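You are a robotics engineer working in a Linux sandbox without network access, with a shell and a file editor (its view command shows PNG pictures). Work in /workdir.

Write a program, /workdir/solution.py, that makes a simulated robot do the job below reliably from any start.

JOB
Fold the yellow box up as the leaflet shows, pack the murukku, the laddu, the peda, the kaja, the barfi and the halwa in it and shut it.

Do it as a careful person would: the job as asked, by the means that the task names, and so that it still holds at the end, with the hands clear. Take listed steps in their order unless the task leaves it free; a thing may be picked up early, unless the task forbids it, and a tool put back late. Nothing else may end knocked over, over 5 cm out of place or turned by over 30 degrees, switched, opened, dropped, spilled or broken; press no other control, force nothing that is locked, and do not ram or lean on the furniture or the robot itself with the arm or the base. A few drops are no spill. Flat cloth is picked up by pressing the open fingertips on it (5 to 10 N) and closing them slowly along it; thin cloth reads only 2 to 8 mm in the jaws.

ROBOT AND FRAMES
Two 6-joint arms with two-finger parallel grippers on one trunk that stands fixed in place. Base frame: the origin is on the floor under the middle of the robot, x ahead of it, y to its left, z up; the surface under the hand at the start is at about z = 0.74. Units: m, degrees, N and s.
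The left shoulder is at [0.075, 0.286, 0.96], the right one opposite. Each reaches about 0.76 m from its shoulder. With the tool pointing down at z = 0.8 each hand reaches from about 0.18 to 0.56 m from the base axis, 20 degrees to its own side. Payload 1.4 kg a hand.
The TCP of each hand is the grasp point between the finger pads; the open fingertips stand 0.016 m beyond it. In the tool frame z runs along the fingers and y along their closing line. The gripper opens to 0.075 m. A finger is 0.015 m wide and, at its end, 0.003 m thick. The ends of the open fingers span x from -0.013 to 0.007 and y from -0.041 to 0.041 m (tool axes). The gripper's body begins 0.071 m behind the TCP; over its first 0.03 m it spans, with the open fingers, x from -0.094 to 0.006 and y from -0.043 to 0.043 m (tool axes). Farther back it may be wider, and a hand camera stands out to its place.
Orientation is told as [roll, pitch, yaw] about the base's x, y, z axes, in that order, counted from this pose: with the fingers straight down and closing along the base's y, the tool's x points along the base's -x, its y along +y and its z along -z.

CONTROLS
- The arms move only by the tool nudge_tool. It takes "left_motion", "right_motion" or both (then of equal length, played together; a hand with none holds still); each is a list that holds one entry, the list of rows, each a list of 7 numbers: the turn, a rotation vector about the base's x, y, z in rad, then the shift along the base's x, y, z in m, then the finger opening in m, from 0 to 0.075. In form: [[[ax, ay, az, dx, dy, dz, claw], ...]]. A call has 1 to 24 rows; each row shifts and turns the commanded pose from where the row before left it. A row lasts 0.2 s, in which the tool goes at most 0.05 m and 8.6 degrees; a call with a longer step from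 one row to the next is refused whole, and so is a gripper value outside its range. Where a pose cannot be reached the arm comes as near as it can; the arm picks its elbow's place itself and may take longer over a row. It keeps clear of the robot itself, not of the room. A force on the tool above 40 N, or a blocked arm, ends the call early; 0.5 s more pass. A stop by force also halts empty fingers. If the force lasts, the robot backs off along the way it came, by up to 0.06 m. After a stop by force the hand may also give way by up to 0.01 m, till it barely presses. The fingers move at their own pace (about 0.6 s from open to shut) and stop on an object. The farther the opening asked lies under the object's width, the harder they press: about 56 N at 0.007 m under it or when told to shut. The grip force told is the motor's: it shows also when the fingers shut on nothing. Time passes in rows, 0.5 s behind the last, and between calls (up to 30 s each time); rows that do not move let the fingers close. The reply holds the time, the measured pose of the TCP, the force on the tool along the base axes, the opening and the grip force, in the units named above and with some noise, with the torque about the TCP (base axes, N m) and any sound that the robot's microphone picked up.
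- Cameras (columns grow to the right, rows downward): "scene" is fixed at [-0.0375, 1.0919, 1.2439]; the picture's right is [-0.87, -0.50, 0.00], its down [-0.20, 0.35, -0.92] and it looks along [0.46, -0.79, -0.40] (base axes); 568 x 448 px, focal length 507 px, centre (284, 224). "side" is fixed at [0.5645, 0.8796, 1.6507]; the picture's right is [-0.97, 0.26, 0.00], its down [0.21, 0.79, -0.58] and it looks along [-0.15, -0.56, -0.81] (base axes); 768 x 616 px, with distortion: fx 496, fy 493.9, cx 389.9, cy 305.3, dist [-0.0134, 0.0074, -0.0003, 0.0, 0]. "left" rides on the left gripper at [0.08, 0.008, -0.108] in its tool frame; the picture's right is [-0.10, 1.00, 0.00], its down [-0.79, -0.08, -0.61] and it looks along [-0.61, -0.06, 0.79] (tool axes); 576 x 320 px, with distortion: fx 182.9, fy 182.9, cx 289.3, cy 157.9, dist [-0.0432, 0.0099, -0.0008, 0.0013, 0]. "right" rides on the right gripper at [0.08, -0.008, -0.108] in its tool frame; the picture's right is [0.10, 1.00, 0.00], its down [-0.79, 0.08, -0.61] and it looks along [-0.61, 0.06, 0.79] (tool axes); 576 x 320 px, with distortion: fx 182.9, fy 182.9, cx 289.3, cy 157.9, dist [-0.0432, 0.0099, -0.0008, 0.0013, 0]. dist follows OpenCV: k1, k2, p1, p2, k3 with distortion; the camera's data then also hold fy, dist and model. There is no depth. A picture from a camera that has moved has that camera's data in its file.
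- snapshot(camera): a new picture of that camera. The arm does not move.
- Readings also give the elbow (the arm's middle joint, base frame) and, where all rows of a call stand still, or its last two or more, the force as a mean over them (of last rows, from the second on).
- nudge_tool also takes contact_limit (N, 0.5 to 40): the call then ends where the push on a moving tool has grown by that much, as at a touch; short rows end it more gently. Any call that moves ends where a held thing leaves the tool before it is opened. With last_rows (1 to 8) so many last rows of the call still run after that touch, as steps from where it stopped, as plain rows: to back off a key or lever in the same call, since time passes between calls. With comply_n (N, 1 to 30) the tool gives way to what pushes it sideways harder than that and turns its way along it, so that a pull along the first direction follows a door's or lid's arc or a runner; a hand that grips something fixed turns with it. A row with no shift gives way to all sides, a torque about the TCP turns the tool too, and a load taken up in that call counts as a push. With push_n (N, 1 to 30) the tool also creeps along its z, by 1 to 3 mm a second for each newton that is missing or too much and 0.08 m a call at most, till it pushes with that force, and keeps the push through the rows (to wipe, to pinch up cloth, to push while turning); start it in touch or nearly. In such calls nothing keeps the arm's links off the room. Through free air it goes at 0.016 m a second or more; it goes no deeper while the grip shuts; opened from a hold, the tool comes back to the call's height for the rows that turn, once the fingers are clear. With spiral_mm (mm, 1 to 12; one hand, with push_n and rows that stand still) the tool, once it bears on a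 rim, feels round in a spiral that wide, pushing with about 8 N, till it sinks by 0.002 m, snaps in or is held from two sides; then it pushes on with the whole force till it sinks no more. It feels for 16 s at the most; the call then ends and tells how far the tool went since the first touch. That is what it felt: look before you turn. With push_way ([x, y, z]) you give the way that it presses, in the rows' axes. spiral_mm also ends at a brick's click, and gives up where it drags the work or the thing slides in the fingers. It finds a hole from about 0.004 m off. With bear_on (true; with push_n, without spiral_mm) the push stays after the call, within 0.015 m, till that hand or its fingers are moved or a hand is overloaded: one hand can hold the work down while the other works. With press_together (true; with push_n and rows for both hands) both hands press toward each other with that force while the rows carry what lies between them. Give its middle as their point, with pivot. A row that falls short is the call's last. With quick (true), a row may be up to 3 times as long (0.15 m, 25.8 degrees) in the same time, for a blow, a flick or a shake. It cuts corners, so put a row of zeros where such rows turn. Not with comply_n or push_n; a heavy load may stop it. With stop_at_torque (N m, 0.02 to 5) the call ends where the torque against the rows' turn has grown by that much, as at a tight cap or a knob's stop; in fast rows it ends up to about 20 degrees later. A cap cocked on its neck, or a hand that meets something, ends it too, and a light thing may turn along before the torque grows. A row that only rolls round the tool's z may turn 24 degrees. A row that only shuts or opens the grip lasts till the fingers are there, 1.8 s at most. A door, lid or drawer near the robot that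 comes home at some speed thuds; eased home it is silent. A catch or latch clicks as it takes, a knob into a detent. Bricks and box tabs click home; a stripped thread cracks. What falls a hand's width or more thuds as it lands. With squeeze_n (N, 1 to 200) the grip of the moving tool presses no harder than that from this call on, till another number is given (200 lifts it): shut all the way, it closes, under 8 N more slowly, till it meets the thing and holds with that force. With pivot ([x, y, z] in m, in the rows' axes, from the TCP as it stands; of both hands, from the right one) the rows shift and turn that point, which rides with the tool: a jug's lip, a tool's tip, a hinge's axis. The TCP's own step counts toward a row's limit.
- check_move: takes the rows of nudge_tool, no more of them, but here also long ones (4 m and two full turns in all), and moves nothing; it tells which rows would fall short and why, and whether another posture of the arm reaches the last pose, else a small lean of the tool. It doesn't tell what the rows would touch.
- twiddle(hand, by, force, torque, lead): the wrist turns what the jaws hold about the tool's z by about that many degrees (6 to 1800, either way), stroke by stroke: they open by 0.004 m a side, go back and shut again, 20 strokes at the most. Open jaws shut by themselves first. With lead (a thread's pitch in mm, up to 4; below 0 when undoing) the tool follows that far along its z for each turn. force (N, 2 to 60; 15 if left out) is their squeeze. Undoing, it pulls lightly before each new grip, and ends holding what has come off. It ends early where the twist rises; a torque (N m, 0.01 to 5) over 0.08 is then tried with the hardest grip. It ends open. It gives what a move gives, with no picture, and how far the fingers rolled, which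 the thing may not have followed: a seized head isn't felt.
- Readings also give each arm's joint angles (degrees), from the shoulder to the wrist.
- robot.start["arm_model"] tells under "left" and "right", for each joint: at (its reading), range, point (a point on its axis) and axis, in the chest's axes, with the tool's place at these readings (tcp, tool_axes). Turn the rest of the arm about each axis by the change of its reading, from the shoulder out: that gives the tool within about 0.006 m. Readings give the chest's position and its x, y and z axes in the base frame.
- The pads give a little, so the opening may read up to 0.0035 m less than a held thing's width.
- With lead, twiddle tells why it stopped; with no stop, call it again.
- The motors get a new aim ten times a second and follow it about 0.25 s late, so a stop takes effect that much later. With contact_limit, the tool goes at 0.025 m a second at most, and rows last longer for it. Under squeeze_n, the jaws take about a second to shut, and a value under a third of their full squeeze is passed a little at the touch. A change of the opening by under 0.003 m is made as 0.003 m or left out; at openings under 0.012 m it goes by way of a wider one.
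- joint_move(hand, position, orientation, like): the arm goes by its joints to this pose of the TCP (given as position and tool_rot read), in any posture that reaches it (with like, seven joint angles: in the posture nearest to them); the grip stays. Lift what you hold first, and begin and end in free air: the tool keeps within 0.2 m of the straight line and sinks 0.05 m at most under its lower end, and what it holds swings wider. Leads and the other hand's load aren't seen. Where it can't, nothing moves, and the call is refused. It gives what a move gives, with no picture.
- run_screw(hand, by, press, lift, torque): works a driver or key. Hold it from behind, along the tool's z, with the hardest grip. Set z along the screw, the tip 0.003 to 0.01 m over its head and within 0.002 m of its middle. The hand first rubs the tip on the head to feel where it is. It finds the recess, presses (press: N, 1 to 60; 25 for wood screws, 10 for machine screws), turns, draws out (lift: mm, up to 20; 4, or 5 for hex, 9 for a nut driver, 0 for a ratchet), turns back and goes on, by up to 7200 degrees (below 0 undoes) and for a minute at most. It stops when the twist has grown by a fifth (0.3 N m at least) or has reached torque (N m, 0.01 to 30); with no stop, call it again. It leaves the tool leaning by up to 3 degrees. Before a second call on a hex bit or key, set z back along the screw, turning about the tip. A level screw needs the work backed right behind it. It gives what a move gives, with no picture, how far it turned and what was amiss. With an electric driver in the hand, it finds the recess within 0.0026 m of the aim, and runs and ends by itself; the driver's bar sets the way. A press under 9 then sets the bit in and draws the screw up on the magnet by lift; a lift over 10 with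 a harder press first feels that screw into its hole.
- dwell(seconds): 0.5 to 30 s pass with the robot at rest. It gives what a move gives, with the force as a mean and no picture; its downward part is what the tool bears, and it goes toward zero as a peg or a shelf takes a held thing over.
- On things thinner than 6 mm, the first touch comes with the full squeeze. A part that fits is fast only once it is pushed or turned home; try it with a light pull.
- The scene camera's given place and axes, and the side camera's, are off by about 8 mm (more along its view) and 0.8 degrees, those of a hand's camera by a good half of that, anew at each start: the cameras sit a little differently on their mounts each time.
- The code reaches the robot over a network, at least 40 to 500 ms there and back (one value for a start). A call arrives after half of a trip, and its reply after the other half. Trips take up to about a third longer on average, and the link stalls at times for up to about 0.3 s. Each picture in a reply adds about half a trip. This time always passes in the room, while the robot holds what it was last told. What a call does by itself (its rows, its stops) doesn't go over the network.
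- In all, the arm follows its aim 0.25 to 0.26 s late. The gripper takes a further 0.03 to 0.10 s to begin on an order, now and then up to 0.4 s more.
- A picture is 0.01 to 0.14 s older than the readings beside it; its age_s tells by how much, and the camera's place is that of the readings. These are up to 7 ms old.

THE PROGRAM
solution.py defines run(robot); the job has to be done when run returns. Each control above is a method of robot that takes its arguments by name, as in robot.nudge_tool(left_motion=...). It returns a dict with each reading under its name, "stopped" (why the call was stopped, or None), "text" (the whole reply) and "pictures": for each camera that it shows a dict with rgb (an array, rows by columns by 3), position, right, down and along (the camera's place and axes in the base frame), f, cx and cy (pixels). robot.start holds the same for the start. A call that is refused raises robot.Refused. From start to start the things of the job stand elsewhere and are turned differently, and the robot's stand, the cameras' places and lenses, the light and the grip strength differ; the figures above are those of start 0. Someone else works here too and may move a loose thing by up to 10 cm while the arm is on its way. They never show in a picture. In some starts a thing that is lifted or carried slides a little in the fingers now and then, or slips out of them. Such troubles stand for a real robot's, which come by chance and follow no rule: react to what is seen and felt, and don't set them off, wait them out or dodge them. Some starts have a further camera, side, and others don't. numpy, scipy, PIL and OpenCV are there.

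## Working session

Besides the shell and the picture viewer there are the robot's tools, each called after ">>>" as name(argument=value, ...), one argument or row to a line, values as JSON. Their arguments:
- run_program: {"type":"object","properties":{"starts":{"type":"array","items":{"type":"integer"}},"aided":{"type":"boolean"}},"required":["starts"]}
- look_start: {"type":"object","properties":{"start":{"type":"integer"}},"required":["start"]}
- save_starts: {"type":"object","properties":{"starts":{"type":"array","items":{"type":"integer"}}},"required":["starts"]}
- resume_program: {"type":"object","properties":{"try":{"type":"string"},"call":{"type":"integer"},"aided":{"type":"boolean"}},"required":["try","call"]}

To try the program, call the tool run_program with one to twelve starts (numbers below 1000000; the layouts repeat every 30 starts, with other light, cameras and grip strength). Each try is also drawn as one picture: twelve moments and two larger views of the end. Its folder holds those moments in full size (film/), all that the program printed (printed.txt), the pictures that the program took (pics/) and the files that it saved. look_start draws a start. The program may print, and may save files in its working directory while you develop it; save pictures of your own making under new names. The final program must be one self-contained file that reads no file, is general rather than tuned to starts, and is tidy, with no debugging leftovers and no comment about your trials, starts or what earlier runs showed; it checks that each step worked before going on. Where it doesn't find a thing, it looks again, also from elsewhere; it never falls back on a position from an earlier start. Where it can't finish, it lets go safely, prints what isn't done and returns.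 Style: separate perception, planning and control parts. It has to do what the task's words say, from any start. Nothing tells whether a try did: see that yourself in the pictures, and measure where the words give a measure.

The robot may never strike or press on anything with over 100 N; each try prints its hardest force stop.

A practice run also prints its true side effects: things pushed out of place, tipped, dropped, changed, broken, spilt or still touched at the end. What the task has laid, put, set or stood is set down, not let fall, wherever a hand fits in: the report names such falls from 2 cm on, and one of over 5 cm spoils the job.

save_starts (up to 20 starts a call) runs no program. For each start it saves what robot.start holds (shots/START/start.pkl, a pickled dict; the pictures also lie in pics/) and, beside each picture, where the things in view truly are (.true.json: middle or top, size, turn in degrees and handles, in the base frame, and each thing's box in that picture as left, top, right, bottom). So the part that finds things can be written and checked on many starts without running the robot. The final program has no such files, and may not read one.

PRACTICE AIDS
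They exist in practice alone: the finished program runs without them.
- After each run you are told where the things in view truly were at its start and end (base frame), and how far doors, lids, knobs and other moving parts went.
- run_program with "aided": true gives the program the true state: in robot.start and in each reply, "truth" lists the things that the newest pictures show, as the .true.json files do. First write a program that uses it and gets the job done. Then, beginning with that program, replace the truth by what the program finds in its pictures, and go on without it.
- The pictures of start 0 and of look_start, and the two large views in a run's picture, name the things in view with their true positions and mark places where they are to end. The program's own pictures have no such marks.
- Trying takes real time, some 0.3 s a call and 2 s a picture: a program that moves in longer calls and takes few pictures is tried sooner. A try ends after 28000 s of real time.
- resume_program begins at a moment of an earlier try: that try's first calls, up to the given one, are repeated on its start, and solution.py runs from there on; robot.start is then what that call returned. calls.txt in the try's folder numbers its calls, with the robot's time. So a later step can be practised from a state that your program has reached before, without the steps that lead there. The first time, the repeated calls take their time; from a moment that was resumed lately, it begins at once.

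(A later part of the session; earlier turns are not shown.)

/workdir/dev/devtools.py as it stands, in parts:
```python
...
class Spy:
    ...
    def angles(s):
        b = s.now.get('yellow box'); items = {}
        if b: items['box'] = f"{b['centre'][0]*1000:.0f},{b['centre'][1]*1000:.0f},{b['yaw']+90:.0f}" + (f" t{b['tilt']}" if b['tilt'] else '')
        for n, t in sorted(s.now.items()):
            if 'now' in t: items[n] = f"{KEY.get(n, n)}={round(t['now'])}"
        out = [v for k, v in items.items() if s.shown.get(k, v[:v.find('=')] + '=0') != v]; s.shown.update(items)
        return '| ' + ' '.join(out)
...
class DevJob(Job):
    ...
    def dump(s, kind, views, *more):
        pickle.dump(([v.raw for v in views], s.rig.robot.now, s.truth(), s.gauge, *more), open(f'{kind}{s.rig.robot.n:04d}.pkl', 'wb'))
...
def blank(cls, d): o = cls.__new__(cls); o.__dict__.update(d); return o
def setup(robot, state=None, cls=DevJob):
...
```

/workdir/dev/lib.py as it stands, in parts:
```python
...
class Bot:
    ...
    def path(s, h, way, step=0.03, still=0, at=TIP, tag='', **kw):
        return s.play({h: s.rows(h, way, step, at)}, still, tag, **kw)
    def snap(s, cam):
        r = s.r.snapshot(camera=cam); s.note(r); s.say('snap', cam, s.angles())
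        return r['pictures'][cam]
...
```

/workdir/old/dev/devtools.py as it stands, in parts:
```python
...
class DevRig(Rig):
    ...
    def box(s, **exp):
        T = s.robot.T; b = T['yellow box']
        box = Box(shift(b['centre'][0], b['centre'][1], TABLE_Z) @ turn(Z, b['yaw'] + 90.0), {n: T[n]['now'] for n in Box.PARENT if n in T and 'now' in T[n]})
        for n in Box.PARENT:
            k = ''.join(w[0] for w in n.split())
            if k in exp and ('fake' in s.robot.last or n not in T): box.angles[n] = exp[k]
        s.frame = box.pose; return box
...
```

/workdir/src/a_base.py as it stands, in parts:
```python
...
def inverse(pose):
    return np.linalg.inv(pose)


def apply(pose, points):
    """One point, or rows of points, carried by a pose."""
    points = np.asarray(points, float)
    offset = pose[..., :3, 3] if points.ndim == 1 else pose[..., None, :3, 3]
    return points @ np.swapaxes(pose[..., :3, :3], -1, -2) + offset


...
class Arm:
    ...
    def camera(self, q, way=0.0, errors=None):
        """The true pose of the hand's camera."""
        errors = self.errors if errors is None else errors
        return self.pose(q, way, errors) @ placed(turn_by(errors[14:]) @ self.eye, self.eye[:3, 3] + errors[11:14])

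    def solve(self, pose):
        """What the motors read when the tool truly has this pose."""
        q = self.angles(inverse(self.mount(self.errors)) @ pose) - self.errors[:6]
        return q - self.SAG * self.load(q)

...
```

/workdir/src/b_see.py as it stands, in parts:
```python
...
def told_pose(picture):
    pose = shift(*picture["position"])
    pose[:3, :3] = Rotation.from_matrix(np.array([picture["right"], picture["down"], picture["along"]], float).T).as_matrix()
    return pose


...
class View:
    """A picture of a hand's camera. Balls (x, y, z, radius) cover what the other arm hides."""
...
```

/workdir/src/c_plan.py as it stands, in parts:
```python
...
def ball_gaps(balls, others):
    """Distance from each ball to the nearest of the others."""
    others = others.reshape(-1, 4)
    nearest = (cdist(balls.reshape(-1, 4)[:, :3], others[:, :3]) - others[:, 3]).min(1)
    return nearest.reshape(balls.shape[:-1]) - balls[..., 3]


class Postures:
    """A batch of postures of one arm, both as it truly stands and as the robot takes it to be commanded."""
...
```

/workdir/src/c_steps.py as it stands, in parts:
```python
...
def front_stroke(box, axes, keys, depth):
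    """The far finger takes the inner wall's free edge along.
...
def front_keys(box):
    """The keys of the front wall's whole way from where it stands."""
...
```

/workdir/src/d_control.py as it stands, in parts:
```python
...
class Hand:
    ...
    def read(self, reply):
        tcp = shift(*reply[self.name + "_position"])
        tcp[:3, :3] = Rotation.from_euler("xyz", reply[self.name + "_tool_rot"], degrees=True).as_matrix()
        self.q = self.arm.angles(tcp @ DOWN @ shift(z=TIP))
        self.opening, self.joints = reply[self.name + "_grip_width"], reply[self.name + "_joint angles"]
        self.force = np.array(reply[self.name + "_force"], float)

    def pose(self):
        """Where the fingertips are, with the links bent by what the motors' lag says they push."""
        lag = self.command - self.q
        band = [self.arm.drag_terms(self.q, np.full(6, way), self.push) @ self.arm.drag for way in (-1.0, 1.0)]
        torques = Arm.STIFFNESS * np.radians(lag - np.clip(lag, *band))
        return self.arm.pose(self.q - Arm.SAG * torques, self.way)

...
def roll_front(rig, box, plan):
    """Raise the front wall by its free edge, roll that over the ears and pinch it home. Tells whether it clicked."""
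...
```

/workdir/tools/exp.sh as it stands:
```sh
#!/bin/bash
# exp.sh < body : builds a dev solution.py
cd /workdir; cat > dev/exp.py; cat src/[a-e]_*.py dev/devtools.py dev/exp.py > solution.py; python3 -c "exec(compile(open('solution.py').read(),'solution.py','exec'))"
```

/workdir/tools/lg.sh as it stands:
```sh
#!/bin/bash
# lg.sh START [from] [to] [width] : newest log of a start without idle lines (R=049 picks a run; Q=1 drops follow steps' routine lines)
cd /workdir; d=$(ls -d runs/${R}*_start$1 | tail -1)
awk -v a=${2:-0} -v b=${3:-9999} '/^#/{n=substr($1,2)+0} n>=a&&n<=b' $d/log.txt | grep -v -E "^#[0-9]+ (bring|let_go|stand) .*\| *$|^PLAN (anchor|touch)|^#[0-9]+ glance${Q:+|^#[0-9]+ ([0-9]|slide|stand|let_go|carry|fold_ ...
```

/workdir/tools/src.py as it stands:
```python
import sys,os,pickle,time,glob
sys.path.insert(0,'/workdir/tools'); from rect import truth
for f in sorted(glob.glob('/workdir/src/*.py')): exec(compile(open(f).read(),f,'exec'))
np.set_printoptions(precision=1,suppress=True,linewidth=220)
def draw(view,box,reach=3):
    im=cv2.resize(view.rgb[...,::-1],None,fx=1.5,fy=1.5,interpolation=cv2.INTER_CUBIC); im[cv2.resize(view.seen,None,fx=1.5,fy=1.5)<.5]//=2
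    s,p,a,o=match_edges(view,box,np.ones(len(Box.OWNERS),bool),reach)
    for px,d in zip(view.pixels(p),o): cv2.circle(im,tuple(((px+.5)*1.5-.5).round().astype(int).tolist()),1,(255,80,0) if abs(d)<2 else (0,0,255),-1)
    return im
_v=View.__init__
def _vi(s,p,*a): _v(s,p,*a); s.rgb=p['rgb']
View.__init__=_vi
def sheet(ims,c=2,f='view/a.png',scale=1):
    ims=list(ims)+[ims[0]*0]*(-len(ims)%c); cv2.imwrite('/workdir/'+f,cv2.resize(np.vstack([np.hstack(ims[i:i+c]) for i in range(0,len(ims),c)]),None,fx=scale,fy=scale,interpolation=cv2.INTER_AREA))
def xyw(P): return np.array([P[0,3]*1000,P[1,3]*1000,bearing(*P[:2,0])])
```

```bash
cd /workdir && R=051 tools/lg.sh 9 300 317 140; R=051 Q=1 tools/lg.sh 3 60 400 140 | grep -v crease | tail -32;  R=051 tools/lg.sh 3 0 400 140 | grep -A7 "roll_front l" | head -24
```

```text
#300 roll_front l -197,54,16 e 1,3,0 F -9,2,2 r -20,-45,6 e 2,0,-1 F 3,-1,16 | 442,129,-1 fw=16 
#301 10/221 t2.0 l -192,54,30 e 3,3,-1 F -4,1,0 | fw=23 rfe=74 rs=86 
#302 20/221 t2.0 l -185,54,44 e 3,3,-1 F -4,0,-1 | fw=30 iw=2 rfe=75 rs=84 wt=2 
#303 30/221 t2.0 l -176,54,56 e 4,3,0 F -4,1,0 | fw=37 iw=4 lfe=81 rfe=76 rs=82 wt=4 
#304 40/221 t1.8 l -163,54,68 e 2,3,-2 F -3,1,-1 | fw=43 iw=5 lfe=82 rfe=77 rs=81 wt=6 
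#305 48/221 t1.8 l -151,54,78 e 2,3,-1 F -4,2,0 | fw=50 iw=6 lfe=83 rfe=79 rs=80 wt=7 
#306 57/221 t1.6 l -136,54,86 e 0,3,-2 F -4,2,0 | fw=58 lfe=84 rfe=81 
#307 64/221 t1.8 l -124,54,91 e 0,3,-1 F -4,1,1 | fw=65 lfe=85 rfe=83 
#308 72/221 t1.8 l -109,54,94 e 1,2,-1 F -4,1,0 | fw=73 lfe=87 rfe=86 
#309 81/221 t1.8 l -94,54,96 e 1,2,-1 F -3,1,1 | fw=81 lfe=88 ls=84 rfe=88 
#310 95/221 t1.8 l -78,54,94 e 0,1,-1 F -3,1,1 | fw=90 lfe=90 rfe=90 
#311 122/221 t1.8 l -70,54,84 e -4,1,2 F -5,2,5 g22 | fw=92 iw=13 lfe=102 rfe=97 wt=24 
#312 142/221 t2.1 l -72,54,71 e -4,2,4 F 0,0,8 g44 | fw=89 iw=15 lfe=92 ls=83 rfe=95 wt=46 
#313 159/221 t2.5 l -74,54,59 e -7,3,16 F -5,-1,19 g55 | iw=13 lfe=93 wt=48 
#314 159/221 t4.5 l -74,54,59 e -8,3,16 F -4,-1,23 g55 | iw=12 ls=84 wt=49 
#315 159/221 t4.5 l -74,54,59 e -7,3,16 F -4,-1,22 g55 | iw=11 rs=81 wt=50 
#316 159/221 t4.5 l -74,54,59 e -7,3,16 F -4,-1,22 g55 | iw=10 wt=51 
#317 roll_front l -209,54,56 e 2,1,-1 F 1,0,-2 r -20,-45,6 e -1,1,-2 F -1,-2,14 | fw=49 iw=1 lfe=84 rfe=80 rs=82 wt=28 
PLAN fold the right back ear r109:0.60 l193:1.00 gap 44
#273 LOOK 368/424 373,170,3 e 0,0,0 rs=81(-1) rbe=92(-0)
#273 DONE fold the right back ear t=531 real=466 cpu=41
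PLAN fold the left back ear l20:0.93 r187:0.98 gap 28
#292 LOOK 363/422 373,170,3 e 0,0,0 ls=72(-1) lbe=89(+0)
#292 DONE fold the left back ear t=569 real=500 cpu=43
PLAN tip the box r 6 0.59
PLAN move the box l0:0.99 r19:0.97 gap 52
#302 LOOK 394/465 447,174,-1 e 0,-1,0 ls=85(-1) rs=90(-0)
PLAN tip the box r 6 0.04
#312 LOOK 437/515 449,176,-1 e -1,-1,0 fw=20(-0) ls=84(-1) rs=86(-0)
PLAN move the box l0:0.99 r19:0.97 gap 52
#322 LOOK 391/461 449,176,-1 e -1,-1,0 ls=85(-1) rs=90(-0)
PLAN roll the front wall l29:0.83 r1052:0.89 gap 29
#328 roll_front l -198,54,13 e 2,2,1 F -8,0,1 r 20,-25,6 e 2,1,2 F 2,-2,16 | fw=15 
#340 roll_front l -210,54,53 e 0,0,0 F 0,0,-1 r 20,-25,6 e 0,1,1 F -3,-2,14 | fw=35 iw=1 rfe=82 wt=1 
#345 LOOK 480/562 451,176,-1 e 0,0,-1 fw=35(+0) wt=-0(-2) iw=2(+0)
PLAN move the box l0:0.99 r19:0.97 gap 52
#355 LOOK 410/472 450,175,-1 e -1,0,-1 ls=85(-1) rs=90(-0)
PLAN roll the front wall l29:0.88 r1052:0.89 gap 29
CRASH ~^^
  File "solution.py", line 1893, in close_front
    if roll_front(self.rig, self.box, plan):
       ~~~~~~~~~~^^^^^^^^^^^^^^^^^^^^^^^^^^
  File "solution.py", line 1560, in roll_front
    poses, _, forces, grips = stroke = front_stroke(box, path[0], front_keys(box), depth)
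                                                                  ~~~~~~~~~~^^^^^
  File "solution.py", line 920, in front_keys
    later = [(85, 8, 7, 1, 1, 0, 0), (91, 14, 13, 1, 1.5, 0, 0), (91, 50, 13, 1, 2, 0, 0.04)] * (top <= 25.0) + OVER
            ~~~~~~~~~~~~~~~~~~~~~~~~~~~~~~~~~~~~~~~~~~~~~~~~~~~~~~~~~~~~~~~~~~~~~~~~~~~~~~~~~~^~~~~~~~~~~~~~~
TypeError: can't multiply sequence by non-int of type 'numpy.bool'

#328 roll_front l -198,54,13 e 2,2,1 F -8,0,1 r 20,-25,6 e 2,1,2 F 2,-2,16 | fw=15 
#329 10/222 t2.0 l -193,54,27 e 4,2,2 F -5,-1,0 | 442,176,-1 fw=23 rs=89 
#330 22/222 t1.6 l -185,54,44 e 4,3,1 F -4,0,-1 | fw=30 iw=2 rs=88 wt=2 
#331 34/222 t1.2 l -173,54,58 e 2,2,-1 F -3,-1,-1 | fw=36 iw=4 rfe=83 wt=4 
#332 42/222 t1.2 l -163,54,69 e 1,2,0 F -4,0,-0 | fw=42 iw=5 rs=87 wt=6 
#333 50/222 t1.2 l -150,54,78 e 0,2,-1 F -3,-2,0 | fw=48 iw=6 lfe=83 rfe=84 rs=86 wt=7 
#334 57/222 t1.4 l -139,54,85 e -3,2,-2 F -3,0,0 | fw=54 lfe=84 rfe=85 
#335 63/222 t1.9 l -128,54,89 e -2,2,-1 F -3,-1,1 | fw=61 rfe=86 
--
#340 roll_front l -210,54,53 e 0,0,0 F 0,0,-1 r 20,-25,6 e 0,1,1 F -3,-2,14 | fw=35 iw=1 rfe=82 wt=1 
#342 bring l -111,54,132 e 0,1,2 F -2,0,0 | lfe=83 
#343 bring r -108,-54,131 e 1,1,0 F 2,2,-1 | ls=84 
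#345 LOOK 480/562 451,176,-1 e 0,0,-1 fw=35(+0) wt=-0(-2) iw=2(+0)
PLAN move the box l0:0.99 r19:0.97 gap 52
#350 carry l 0,105,36 e -1,5,0 F -1,6,3 r 0,-105,36 e 1,-2,7 F -4,-7,-1 | 442,175,-1 t1 fw=34 lfe=88 ls=92 rfe=88 rs=92 
#351 carry l 0,127,86 e 1,3,0 F 0,0,-2 r 0,-127,86 e -1,0,-1 F -1,0,0 | 442,175,-1 fw=33 lfe=83 ls=86 rfe=86 rs=90 
#355 LOOK 410/472 450,175,-1 e -1,0,-1 ls=85(-1) rs=90(-0)
```

```bash
cd /workdir && grep -n "def roll_front" -A48 old/phys/e_job.py | cut -d- -f2- | cut -c1-170; ls runs | grep -E "03[2-4]"; tail -32 runs/032_start9/log.txt | cut -c1-130
```

```text
450:    def roll_front(self):
        """Raise the front wall by its free edge, roll that over the ears and pinch it home."""
        rig = self.rig
        over = [(90, 78, 13, 0, 0, 2, 0.06), (90, 90, 30, 0, 0, 2, 0.046), (90, 90, 57, 0, 0, 2, 0.033)]
        left, yaw, across = grid((-4, 0, 4), (-90, 90), (-0.054, -0.024, 0.0, 0.024, 0.054))
        paths, ways, extra, grips = self.front_stroke((self.box.pose @ shift(y=across) @ leaning(2.0, left, yaw))[:, None],
                                                      [(0, 0, 0, 0, 0, 0, 0), (91, 14, 13, 1, 2, 0, 0)] + over, 0.0)
        paths[:, 0, :3, 3] -= 0.012 * self.box.pose[:3, 0]
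        paths[:, 200:, 2, 3] += 0.012
        worker, helper, path = self.hold_and_reach(
            paths, np.abs(left) / 12 + np.abs(across), grips, 3.5 * ways + extra,
            FRONT,
            [(u, v) for u in (-0.02, 0.02) for v in (-0.065, -0.045, -0.025, 0.025, 0.045, 0.065)], "roll the front wall")
        for _ in range(4):
            wall, top, inner = (self.box.angles[name] for name in ("front wall", "wall top", "inner wall"))
            if top > 25.0:
                keys, push, most, step = [(wall, top, inner, 0, 0, 0, 0.062), (88, top + 12, inner + 6, 0, 1.5, 0, 0.06)] + over, 2.0, 4.5, 0.014
            elif wall > 9.0:
                keys, push, most, step = [(wall, top, inner, 7, 0, 0, 0), (wall + 20, top + 7, 7, 4, 1, 0, 0), (85, top + 8, 7, 1, 1, 0, 0),
                                          (91, top + 14, 13, 1, 1.5, 0, 0), (91, 50, 13, 1, 2, 0, 0.04)] + over, 2.0, 4.5, 0.015
            else:
                keys, push, most, step = [(wall, top, inner, 8, 0, 0, 0), (wall + 13, 10, 9, 8, 1, 0, 0), (25 + 3 * wall, 10, 9, 7 - wall / 2, 1, 0, 0)], 2.0, 4.0, 0.016
            poses, ways, extra, grips = self.front_stroke(path[0], keys, min(0.108 * np.sin(np.radians(wall)), 0.016))
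            ahead = self.box.pose[:3, 0]
            aside, down = shift(*(-0.012 * ahead)), -6.0 * Z * (wall < 2.0)
            worker.to(aside @ poses[0], grips[0], step=0.01).to(force=down, rows=2)
            worker.to(poses[0], force=extra[0] / 2 + down, rows=2).to(force=extra[0] + down, rows=3)
            helper.to(force=extra[0] * [-0.4, -0.4, 0.0] - HOLD * Z, rows=len(worker.rows))
            rig.play()
            if wall > 9: save(rig)  # DEV
            reached = self.follow(worker, poses, ways, extra, push, most, step, grips)
            if wall > 9.0 and reached > len(poses) - 25:
                break
            for k in range(reached, 70, -15) if top > 25.0 or wall > 9.0 else ():
                worker.to(poses[k], grips[k])
            worker.to(placed(poses[0], [*(poses[0, :2, 3] - 0.016 * ahead[:2]), poses[:reached + 1, 2, 3].max()]), rows=5)
            helper.to(force=-HOLD * Z, rows=4)
            rig.play()
            self.box.angles["front wall"] = max(wall, 0.6 * (min(wall + reached, 115) - 33.0))
            self.box.angles["wall top"] = max(top, 0.6 * (wall + reached - 122.0))
            self.look()
        rig.snap(helper.name); save(rig)  # DEV
        self.pinch_home(worker)
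        self.let_go(helper)

    def pinch_home(self, worker):
        rig = self.rig
        place = apply(inverse(self.box.pose), worker.goal()[:3, 3])
        worker.to(placed(worker.goal(), apply(self.box.pose, [-0.083, place[1], 0.02])), 0.0, -2.0 * Z, rows=5)
032_start9
033_start9
034_start9
#191 carry l -12,104,36 e 2,2,0 0d F 3,4,-2 g0 r -20,-107,36 e -4,-3,-1 2d F 3,-2,1 g0 | 440,127,1 y-3 t0 fw=14.0 lfe=85 ls=91 rs=
#192 carry l -11,134,86 e 5,2,5 1d F -1,0,-1 g0 r -21,-137,86 e 2,4,4 1d F -1,1,-1 g0 | lfe=86 ls=88 rs=87 
SAVED 193
PLAN roll the front wall left 2.75 [(np.int64(14), np.float64(0.85)), (np.int64(475), np.float64(0.9))] gap [120. 103.  93.  72.  
#194 bring r 20,-45,66 e 5,-1,2 1d F -4,-4,1 g0 | fw=15.6 
#195 bring l -213,54,60 e 2,0,-0 0d F 2,-0,-1 g0 |  
#196 hold_and_reach r 20,-45,3 e 3,-1,3 1d F 2,1,15 g0 | 440,127,0 y-3 t0 
#197 roll_front l -194,54,25 e -0,2,-1 1d F -8,0,2 g0 r 20,-45,3 e 4,-1,2 1d F 2,-3,15 g0 | 442,128,0 y-3 t0 fw=15.8 
SAVED 197
#198 10/216 t2.0 l -188,54,39 e 1,3,1 1d F -4,-1,0 g0 | fw=24.3 
#199 21/216 t1.8 l -178,54,53 e -2,2,0 1d F -4,-0,0 g0 | fw=30 iw=1.7 rfe=78 rs=86 wt=2.1 
#200 30/216 t2.0 l -169,54,63 e -3,2,1 1d F -4,0,1 g0 | fw=35 iw=3.4 rs=84 wt=3.9 
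#201 38/216 t2.2 l -159,54,72 e -7,3,-0 2d F -6,0,3 g0 | fw=39 iw=4.9 rfe=79 wt=5.6 
#202 43/216 t2.9 l -151,54,78 e -8,3,0 2d F -6,1,2 g0 | fw=42 iw=6.1 rfe=80 rs=83 wt=6.9 
#203 48/216 t3.7 l -143,54,82 e -7,2,3 2d F -6,-0,3 g0 | fw=47 iw=8.2 wt=9.1 
#204 54/216 t4.2 l -133,54,87 e -3,2,5 1d F -6,1,4 g0 | fw=53 iw=10.6 rfe=82 rs=82 wt=11.5 
#205 62/216 t4.2 l -118,54,92 e 1,1,5 1d F -5,1,3 g0 | fw=63 iw=10.3 rfe=84 wt=11.2 
#206 72/216 t3.9 l -100,54,95 e 6,0,4 2d F -3,1,2 g0 | fw=77 iw=8.9 lfe=88 rfe=87 wt=9.7 
#207 90/216 t3.1 l -78,54,94 e 5,-1,0 1d F -4,1,1 g0 | fw=90 iw=7.5 lfe=90 rfe=91 wt=9.0 
#208 124/216 t2.6 l -71,54,80 e 6,-1,-1 1d F -3,2,3 g31 | 442,128,0 y-4 t0 fw=91 iw=13.9 lfe=94 rfe=95 wt=40 
#209 146/216 t2.6 l -73,54,65 e 9,-1,-1 2d F 1,2,5 g50 | 443,128,0 y-4 t0 lfe=96 ls=86 rfe=98 rs=84 wt=61 
#210 164/216 t2.8 l -73,54,52 e 8,-2,-2 2d F 1,1,4 g58 | iw=13.7 ls=88 rs=88 wt=79 
#211 193/216 t2.2 l -70,54,33 e 6,-2,3 1d F -0,0,6 g44 | fw=90 iw=18.6 lfe=94 ls=90 rfe=94 rs=90 wt=95 
#212 216/216 t2.7 l -75,54,22 e 6,-1,2 1d F 0,0,8 g33 | fw=89 iw=42 lfe=91 rfe=91 wt=97 
#213 216/216 t3.3 l -75,54,22 e 6,-1,0 1d F 0,-0,6 g33 | iw=44 lfe=90 
#214 216/216 t3.7 l -75,54,22 e 6,-1,-2 1d F 0,1,6 g33 | 442,128,0 y-4 t0 iw=46 
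#215 snap right | rfe=90
SAVED 215
#216 pinch_home l -83,54,20 e 8,-1,-2 2d F 3,-1,-0 g21 | iw=63 wt=96 
#217 pinch_home l -83,54,90 e 2,4,1 1d F -0,-1,-1 g40 | fw=51 iw=31 lfe=89 rfe=86 rs=87 wt=56 
#218 let_go r 20,-45,63 e 1,1,1 0d F -0,0,-2 g0 | 442,128,1 y-4 t0 ls=88 
SAVED 219
```

```bash
cd /workdir && cat > tools/off.py <<'E'
exec(open('/workdir/tools/src.py').read()); exec(open('/workdir/dev/devtools.py').read())
os.chdir('/tmp')
class R0: start={}; Refused=Exception
def load(st): return setup(R0,st)
def views_of(raw):
    out=[]
    for p,arm,way,op,balls in raw:
        p=dict(p); p['rgb']=cv2.imdecode(p['rgb'],1); out.append(View(p,blank(Arm,arm),way,op,balls))
    return out
E
cat > /tmp/t1.py <<'E'
exec(open('/workdir/tools/off.py').read())
job,rig=load('051_start9/state294.pkl'); box=job.box; plan=job.planner.roll_front(box); (w,path),(h,(hold,))=plan.items()
I=inverse(box.pose); print((I@hold)[:3]*[1,1,1,1000]); print((I@path[0])[:3]*[1,1,1,1000])
box.angles={k:float(v) for k,v in box.angles.items()}
s=front_stroke(box,path[0],front_keys(box),.016); H=Postures(h.arm,h.arm.solve(hold))
for k in (95,122,142,159,190,220):
    W=Postures(w.arm,w.arm.solve(s.poses[k]),s.grips[k]); g=ball_gaps(W.true,H.true); i=g.argmin(); j=ball_gaps(H.true,W.true).argmin()
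    print(k,(g.min()*1000).round(),i,j,apply(I,W.true[i,:3])*1000,apply(I,H.true[j,:3])*1000,w.arm.solve(s.poses[k]))
print(len(W.true), w.arm.limits.T)
E
python3 /tmp/t1.py; R=051 tools/lg.sh 3 335 340; grep -E "^(313|316|336|339) " runs/051_start9/calls.txt runs/051_start3/calls.txt; ls runs/051_start9/film
```

```text
[[ -0.9  -0.5   0.  -20. ]
 [ -0.4   0.8   0.5 -45. ]
 [ -0.2   0.4  -0.9   5.9]]
[[  -0.     1.     0.  -213.3]
 [   1.     0.    -0.    54. ]
 [  -0.     0.    -1.     0.1]]
95 31.0 40 42 [-27.  -20.3 280.8] [  -0.3 -121.7  253.6] [ 27.6  22.7 108.1  50.5  90.4 -63.4]
122 28.0 40 42 [-18.9 -19.7 270.5] [  -0.3 -121.7  253.6] [ 27.   25.1 107.3  48.9  90.4 -64. ]
142 27.0 40 42 [-20.5 -19.9 258.1] [  -0.3 -121.7  253.6] [ 27.1  26.2 108.9  46.2  90.4 -63.9]
159 25.0 10 30 [-44.1 -30.4 138.6] [-24.5 -60.9 111.2] [ 27.3  27.3 110.5  43.5  90.4 -63.7]
190 17.0 10 30 [-43.9 -30.4 117. ] [-24.5 -60.9 111.2] [ 27.   30.7 111.   39.6  90.4 -64. ]
220 19.0 24 30 [-48.4 -22.4 123. ] [-24.5 -60.9 111.2] [ 27.4  32.  113.1  36.2  90.4 -63.6]
54 [[-148.  -88.    2.  -88.    2. -118.]
 [ 173.  118.  175.   88.  178.  118.]]
#335 63/222 t1.9 l -128,54,89 e -2,2,-1 F -3,-1,1 | fw=61 rfe=86 
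#336 70/222 t2.2 l -116,54,93 e -6,2,-1 F -4,0,0 | fw=66 lfe=85 
#337 75/222 t2.9 l -106,54,95 e -17,2,-2 F -6,0,1
#338 74/222 t4.5 l -108,54,94 e -17,2,-3 F -3,0,1 | iw=7 
#339 73/222 t4.5 l -110,54,94 e -14,2,-2 F -4,0,2
#340 roll_front l -210,54,53 e 0,0,0 F 0,0,-1 r 20,-25,6 e 0,1,1 F -3,-2,14 | fw=35 iw=1 rfe=82 wt=1 
runs/051_start9/calls.txt:313 624.6 s nudge_tool
runs/051_start9/calls.txt:316 629.3 s nudge_tool
runs/051_start9/calls.txt:336 672.2 s nudge_tool
runs/051_start9/calls.txt:339 677.1 s nudge_tool
runs/051_start3/calls.txt:313 620.2 s nudge_tool
runs/051_start3/calls.txt:316 622.7 s snapshot
runs/051_start3/calls.txt:336 663.1 s nudge_tool
runs/051_start3/calls.txt:339 667.8 s nudge_tool
00_0s.png
01_24s.png
02_72s.png
03_101s.png
04_127s.png
05_158s.png
06_225s.png
07_283s.png
08_354s.png
09_441s.png
10_614s.png
11_685s.png
```

View /workdir/runs/051_start9/film/10_614s.png

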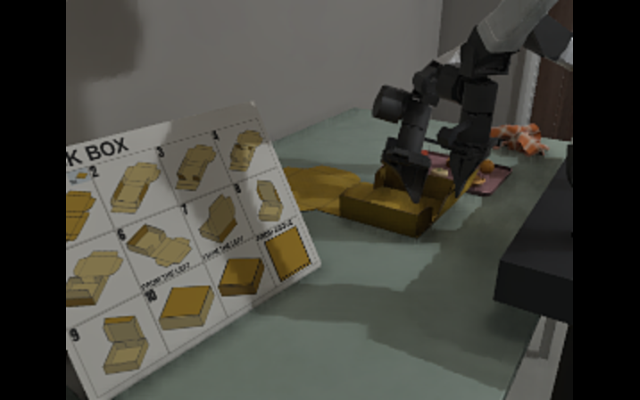

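```bash
cd /workdir && tools/exp.sh <<'E'
def run(robot):
    out=[]
    for c in ('scene','side','left','right'):
        try: out.append((c,robot.snapshot(camera=c)))
        except Exception as e: print(c,'none')
    pickle.dump(out,open('snap.pkl','wb'))
    r=out[0][1]; print({k:r[k] for k in r if 'force' in k or 'moment' in k or 'joint' in k})
E
```

```text
(no output)
```

>>> resume_program(
  try="051_start9",
  call=316,
  aided=true,
)

```text
start 9: the program ran to its end; ended at 631 s after 4 calls; force stops 0; side effects: snack box is still touched; snack box inner is still touched; picture: runs/055_start9/film.png
truly, at the start (base frame, m): yellow box middle [0.363, 0.128, 0.741], turned -82.0 degrees; murukku middle [0.351, -0.092, 0.753], turned -106.0 degrees; yellow box inside top [0.364, 0.128, 0.743], turned -82.0 degrees; laddu middle [0.349, -0.181, 0.761], turned -99.0 degrees; peda middle [0.437, -0.093, 0.753], turned -92.0 degrees; kaja middle [0.435, -0.183, 0.753], turned -85.0 degrees; barfi middle [0.523, -0.095, 0.753], turned -78.0 degrees; halwa middle [0.521, -0.185, 0.754], turned -71.0 degrees; yellow box right front ear middle [0.267, -0.008, 0.741], turned to -0.0 degrees (shut 90.0, open 0.0); yellow box front wall middle [0.251, 0.113, 0.741], turned to -0.0 degrees (shut 90.0, open 0.0); yellow box wall top middle [0.223, 0.109, 0.741], turned to -0.0 degrees (shut 90.0, open 0.0); yellow box inner wall middle [0.195, 0.105, 0.741], turned to -0.0 degrees (shut 90.0, open 0.0); yellow box right side middle [0.379, 0.006, 0.741], turned to 0.0 degrees (shut 90.0, open 0.0); pink tray middle [0.436, -0.138, 0.747], turned -91.0 degrees; dishcloth middle [0.356, -0.447, 0.759], its own corners [[0.314, -0.424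, 0.741], [0.311, -0.503, 0.747], [0.453, -0.494, 0.742], [0.5, -0.372, 0.741]], 27% lying open; yellow box left front ear middle [0.235, 0.234, 0.741], turned to -0.0 degrees (shut 90.0, open 0.0)
truly, at the end (base frame, m): yellow box middle [0.442, 0.129, 0.741], turned -91.0 degrees; murukku middle [0.351, -0.092, 0.753], turned -106.0 degrees; yellow box inside top [0.444, 0.129, 0.743], turned -91.0 degrees; laddu middle [0.349, -0.181, 0.761], turned -99.0 degrees; kaja middle [0.435, -0.183, 0.753], turned -85.0 degrees; barfi middle [0.523, -0.095, 0.753], turned -78.0 degrees; yellow box right side middle [0.441, 0.029, 0.767], turned to 80.9 degrees (shut 90.0, open 0.0); yellow box inner wall middle [0.382, 0.13, 0.809], turned to 9.7 degrees (shut 90.0, open 0.0); yellow box left front ear middle [0.362, 0.201, 0.77], turned to 93.1 degrees (shut 90.0, open 0.0); yellow box wall top middle [0.358, 0.131, 0.795], turned to 51.4 degrees (shut 90.0, open 0.0); yellow box right front ear middle [0.361, 0.059, 0.771], turned to 95.4 degrees (shut 90.0, open 0.0); yellow box front wall middle [0.355, 0.131, 0.767], turned to 89.0 degrees (shut 90.0, open 0.0); yellow box right back ear middle [0.523, 0.055, 0.771], turned to 93.5 degrees (shut 90.0, open 0.0); yellow box left side middle [0.444, 0.229, 0.767], turned to 83.5 degrees (shut 90.0, open 0.0); yellow box back wall middle [0.555, 0.127, 0.742], turned to 0.0 degrees (shut 90.0, open 0.0); yellow box left back ear middle [0.528, 0.199, 0.77], turned to 87.6 degrees (shut 90.0, open 0.0)
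truly, parts that move: yellow box right front ear turns from 90 (shut) to 0 (open) degrees: -0 at the start, -56.7 to 143.3 on the way, 95.4 at the end; yellow box front wall turns from 90 (shut) to 0 (open) degrees: -0 at the start, -0 to 91.5 on the way, 89 at the end; yellow box wall top turns from 90 (shut) to 0 (open) degrees: -0 at the start, -0 to 51.4 on the way, 51.4 at the end; yellow box inner wall turns from 90 (shut) to 0 (open) degrees: -0 at the start, -0 to 14.6 on the way, 9.7 at the end; yellow box right side turns from 90 (shut) to 0 (open) degrees: 0 at the start, 0 to 155.2 on the way, 80.9 at the end; yellow box left front ear turns from 90 (shut) to 0 (open) degrees: -0 at the start, -37.5 to 159.8 on the way, 93.1 at the end; yellow box left side turns from 90 (shut) to 0 (open) degrees: 0 at the start, 0 to 149.5 on the way, 83.5 at the end; yellow box left back ear turns from 90 (shut) to 0 (open) degrees: 0 at the start, -37.4 to 162.4 on the way, 87.6 at the end
{}
```

```bash
cd /workdir && cat > /tmp/t2.py <<'E'
exec(open('/workdir/tools/off.py').read())
job,rig=load('051_start9/state294.pkl'); S=dict(pickle.load(open('/workdir/runs/055_start9/snap.pkl','rb')))
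P={c:S[c]['pictures'][c] for c in S}; print(list(P))
Q={h.name:h.arm.angles(told_pose(P[h.name])@inverse(h.arm.eye)) for h in rig.hands}; print(Q)
B={h.name:Postures(h.arm,Q[h.name],.055*(h.name=='left')).true for h in rig.hands}; print(ball_gaps(B['left'],B['right']).min())
I=inverse(job.box.pose)
for h in rig.hands: print((I@h.arm.pose(Q[h.name]))[:3]*[1,1,1,1000])
ims=[]
for c,p in P.items():
    h=[h for h in rig.hands if h.name==c]; pose=h[0].arm.camera(Q[c]) if h else job.gauge@told_pose(p)
    k=2; im=cv2.resize((255*(p['rgb'][...,::-1]/255.)**.6).astype(np.uint8),None,fx=k,fy=k,interpolation=cv2.INTER_CUBIC)
    for n,b in B.items():
        if n==c: continue
        for x,r in zip(apply(inverse(pose),b[:,:3]),b[:,3]):
            if x[2]>.03:
                px=cv2.projectPoints(x[None],np.zeros(3),np.zeros(3),np.array([[p['f'],0,p['cx']],[0,p['f'],p['cy']],[0,0,1]]),np.array(p.get('dist',[0]*5),float))[0].ravel()
                if abs(px).max()<2000: cv2.circle(im,tuple((px*k).astype(int).tolist()),int(k*r*p['f']/x[2]),(0,0,255) if n=='left' else (255,100,0),1)
    ims.append(im); cv2.imwrite(f'/workdir/view/{c}.png',im)
sheet(ims[-2:],1)
E
python3 /tmp/t2.py
```

```text
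['scene', 'side', 'left', 'right']
{'left': array([ 27.6,  25.8, 109.3,  47.3,  90.6, -62.7]), 'right': array([38.7, 65.3, 58.1, 41.3, 68.4, 12.9])}
0.02500368588473402
[[ -0.    1.    0.  -79.3]
 [  1.    0.    0.   55. ]
 [  0.    0.   -1.   72.7]]
[[ -0.9  -0.5  -0.  -22.3]
 [ -0.5   0.8   0.4 -47. ]
 [ -0.2   0.4  -0.9  -0.1]]
```

View /workdir/view/a.png

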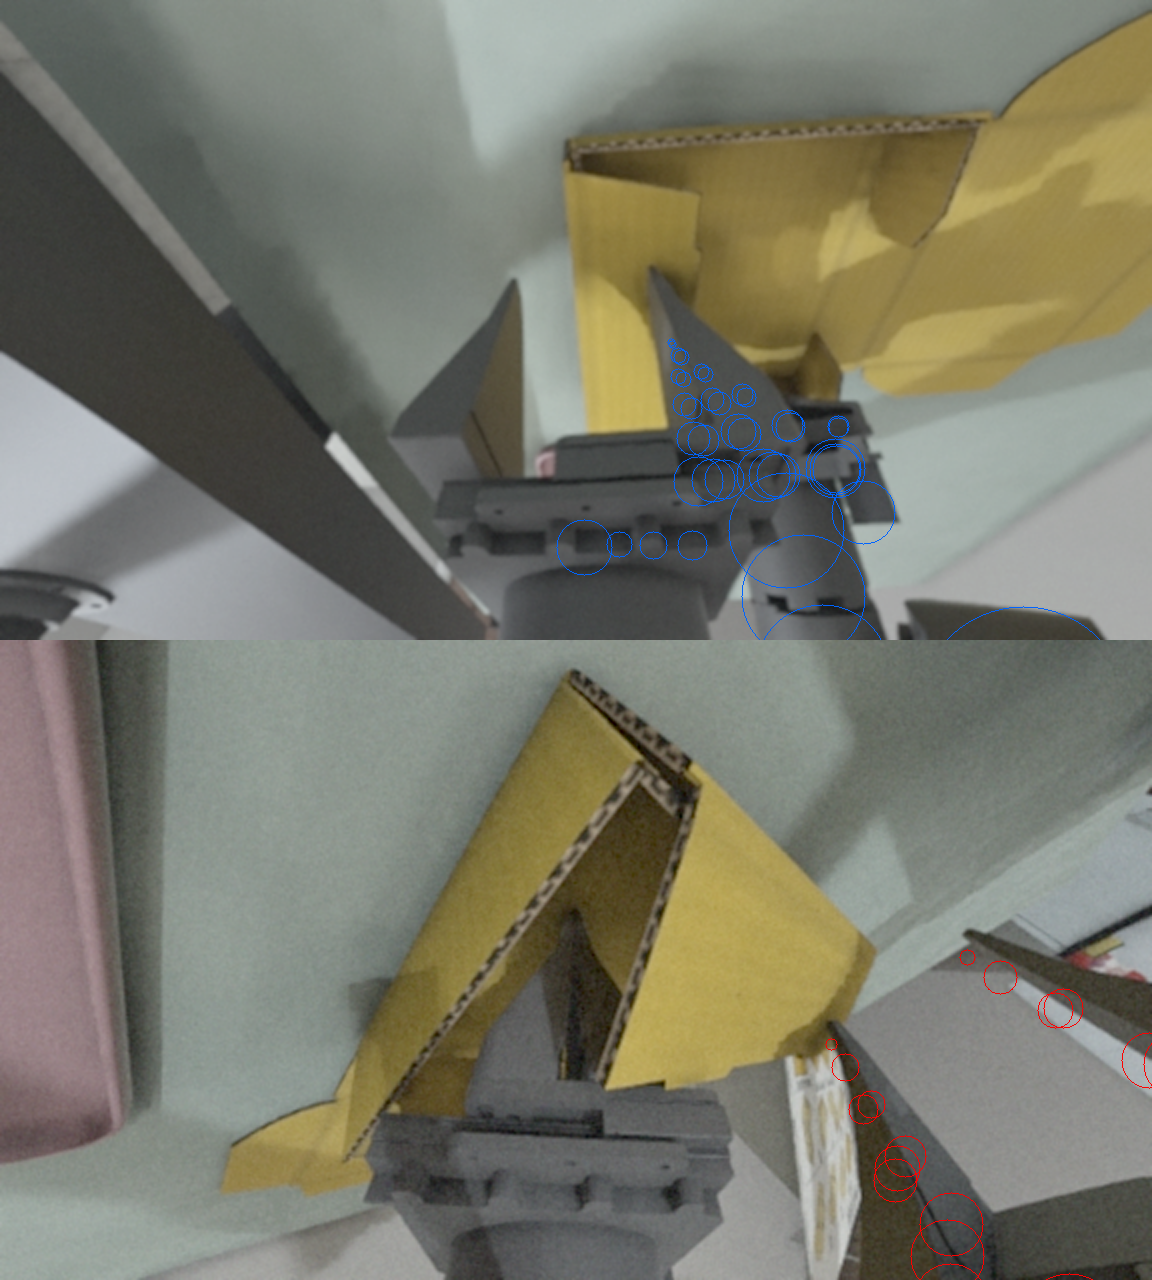

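```bash
cd /workdir
sed -i "s#051_start9/state294#051_start3/state322#; s/(95,122,142,159,190,220)/(57,66,75,95,159,220)/" /tmp/t1.py; python3 /tmp/t1.py; ls runs/051_start3/film
```

```text
[[ -1.    0.    0.3  20. ]
 [  0.1   0.9   0.4 -25. ]
 [ -0.2   0.5  -0.9   6.2]]
[[  -0.    -1.     0.  -213.3]
 [  -1.     0.     0.    54. ]
 [  -0.    -0.    -1.     0.1]]
57 88.0 39 39 [-143.3  -34.   219.4] [-98.  -71.8 106. ] [  5.2   4.4 134.4  42.4  90.1  94.3]
66 89.0 39 39 [-127.4  -34.   225.8] [-98.  -71.8 106. ] [  4.9   6.7 130.   44.4  90.1  94. ]
75 82.0 39 42 [-110.8  -34.   229.7] [ -11.9 -134.8  242.6] [  4.7   9.6 125.6  45.9  90.1  93.8]
95 65.0 39 42 [-84.4 -34.  230. ] [ -11.9 -134.8  242.6] [  4.4  14.8 119.2  47.2  90.1  93.4]
159 59.0 39 39 [-78.3 -34.  195.8] [-98.  -71.8 106. ] [  4.3  20.2 121.1  39.9  90.1  93.4]
220 28.0 39 39 [-78.5 -34.  158.8] [-98.  -71.8 106. ] [  4.4  25.7 123.8  31.6  90.1  93.4]
54 [[-148.  -88.    2.  -88.    2. -118.]
 [ 173.  118.  175.   88.  178.  118.]]
00_0s.png
01_31s.png
02_76s.png
03_104s.png
04_133s.png
05_165s.png
06_231s.png
07_294s.png
08_368s.png
09_460s.png
10_634s.png
11_708s.png
```

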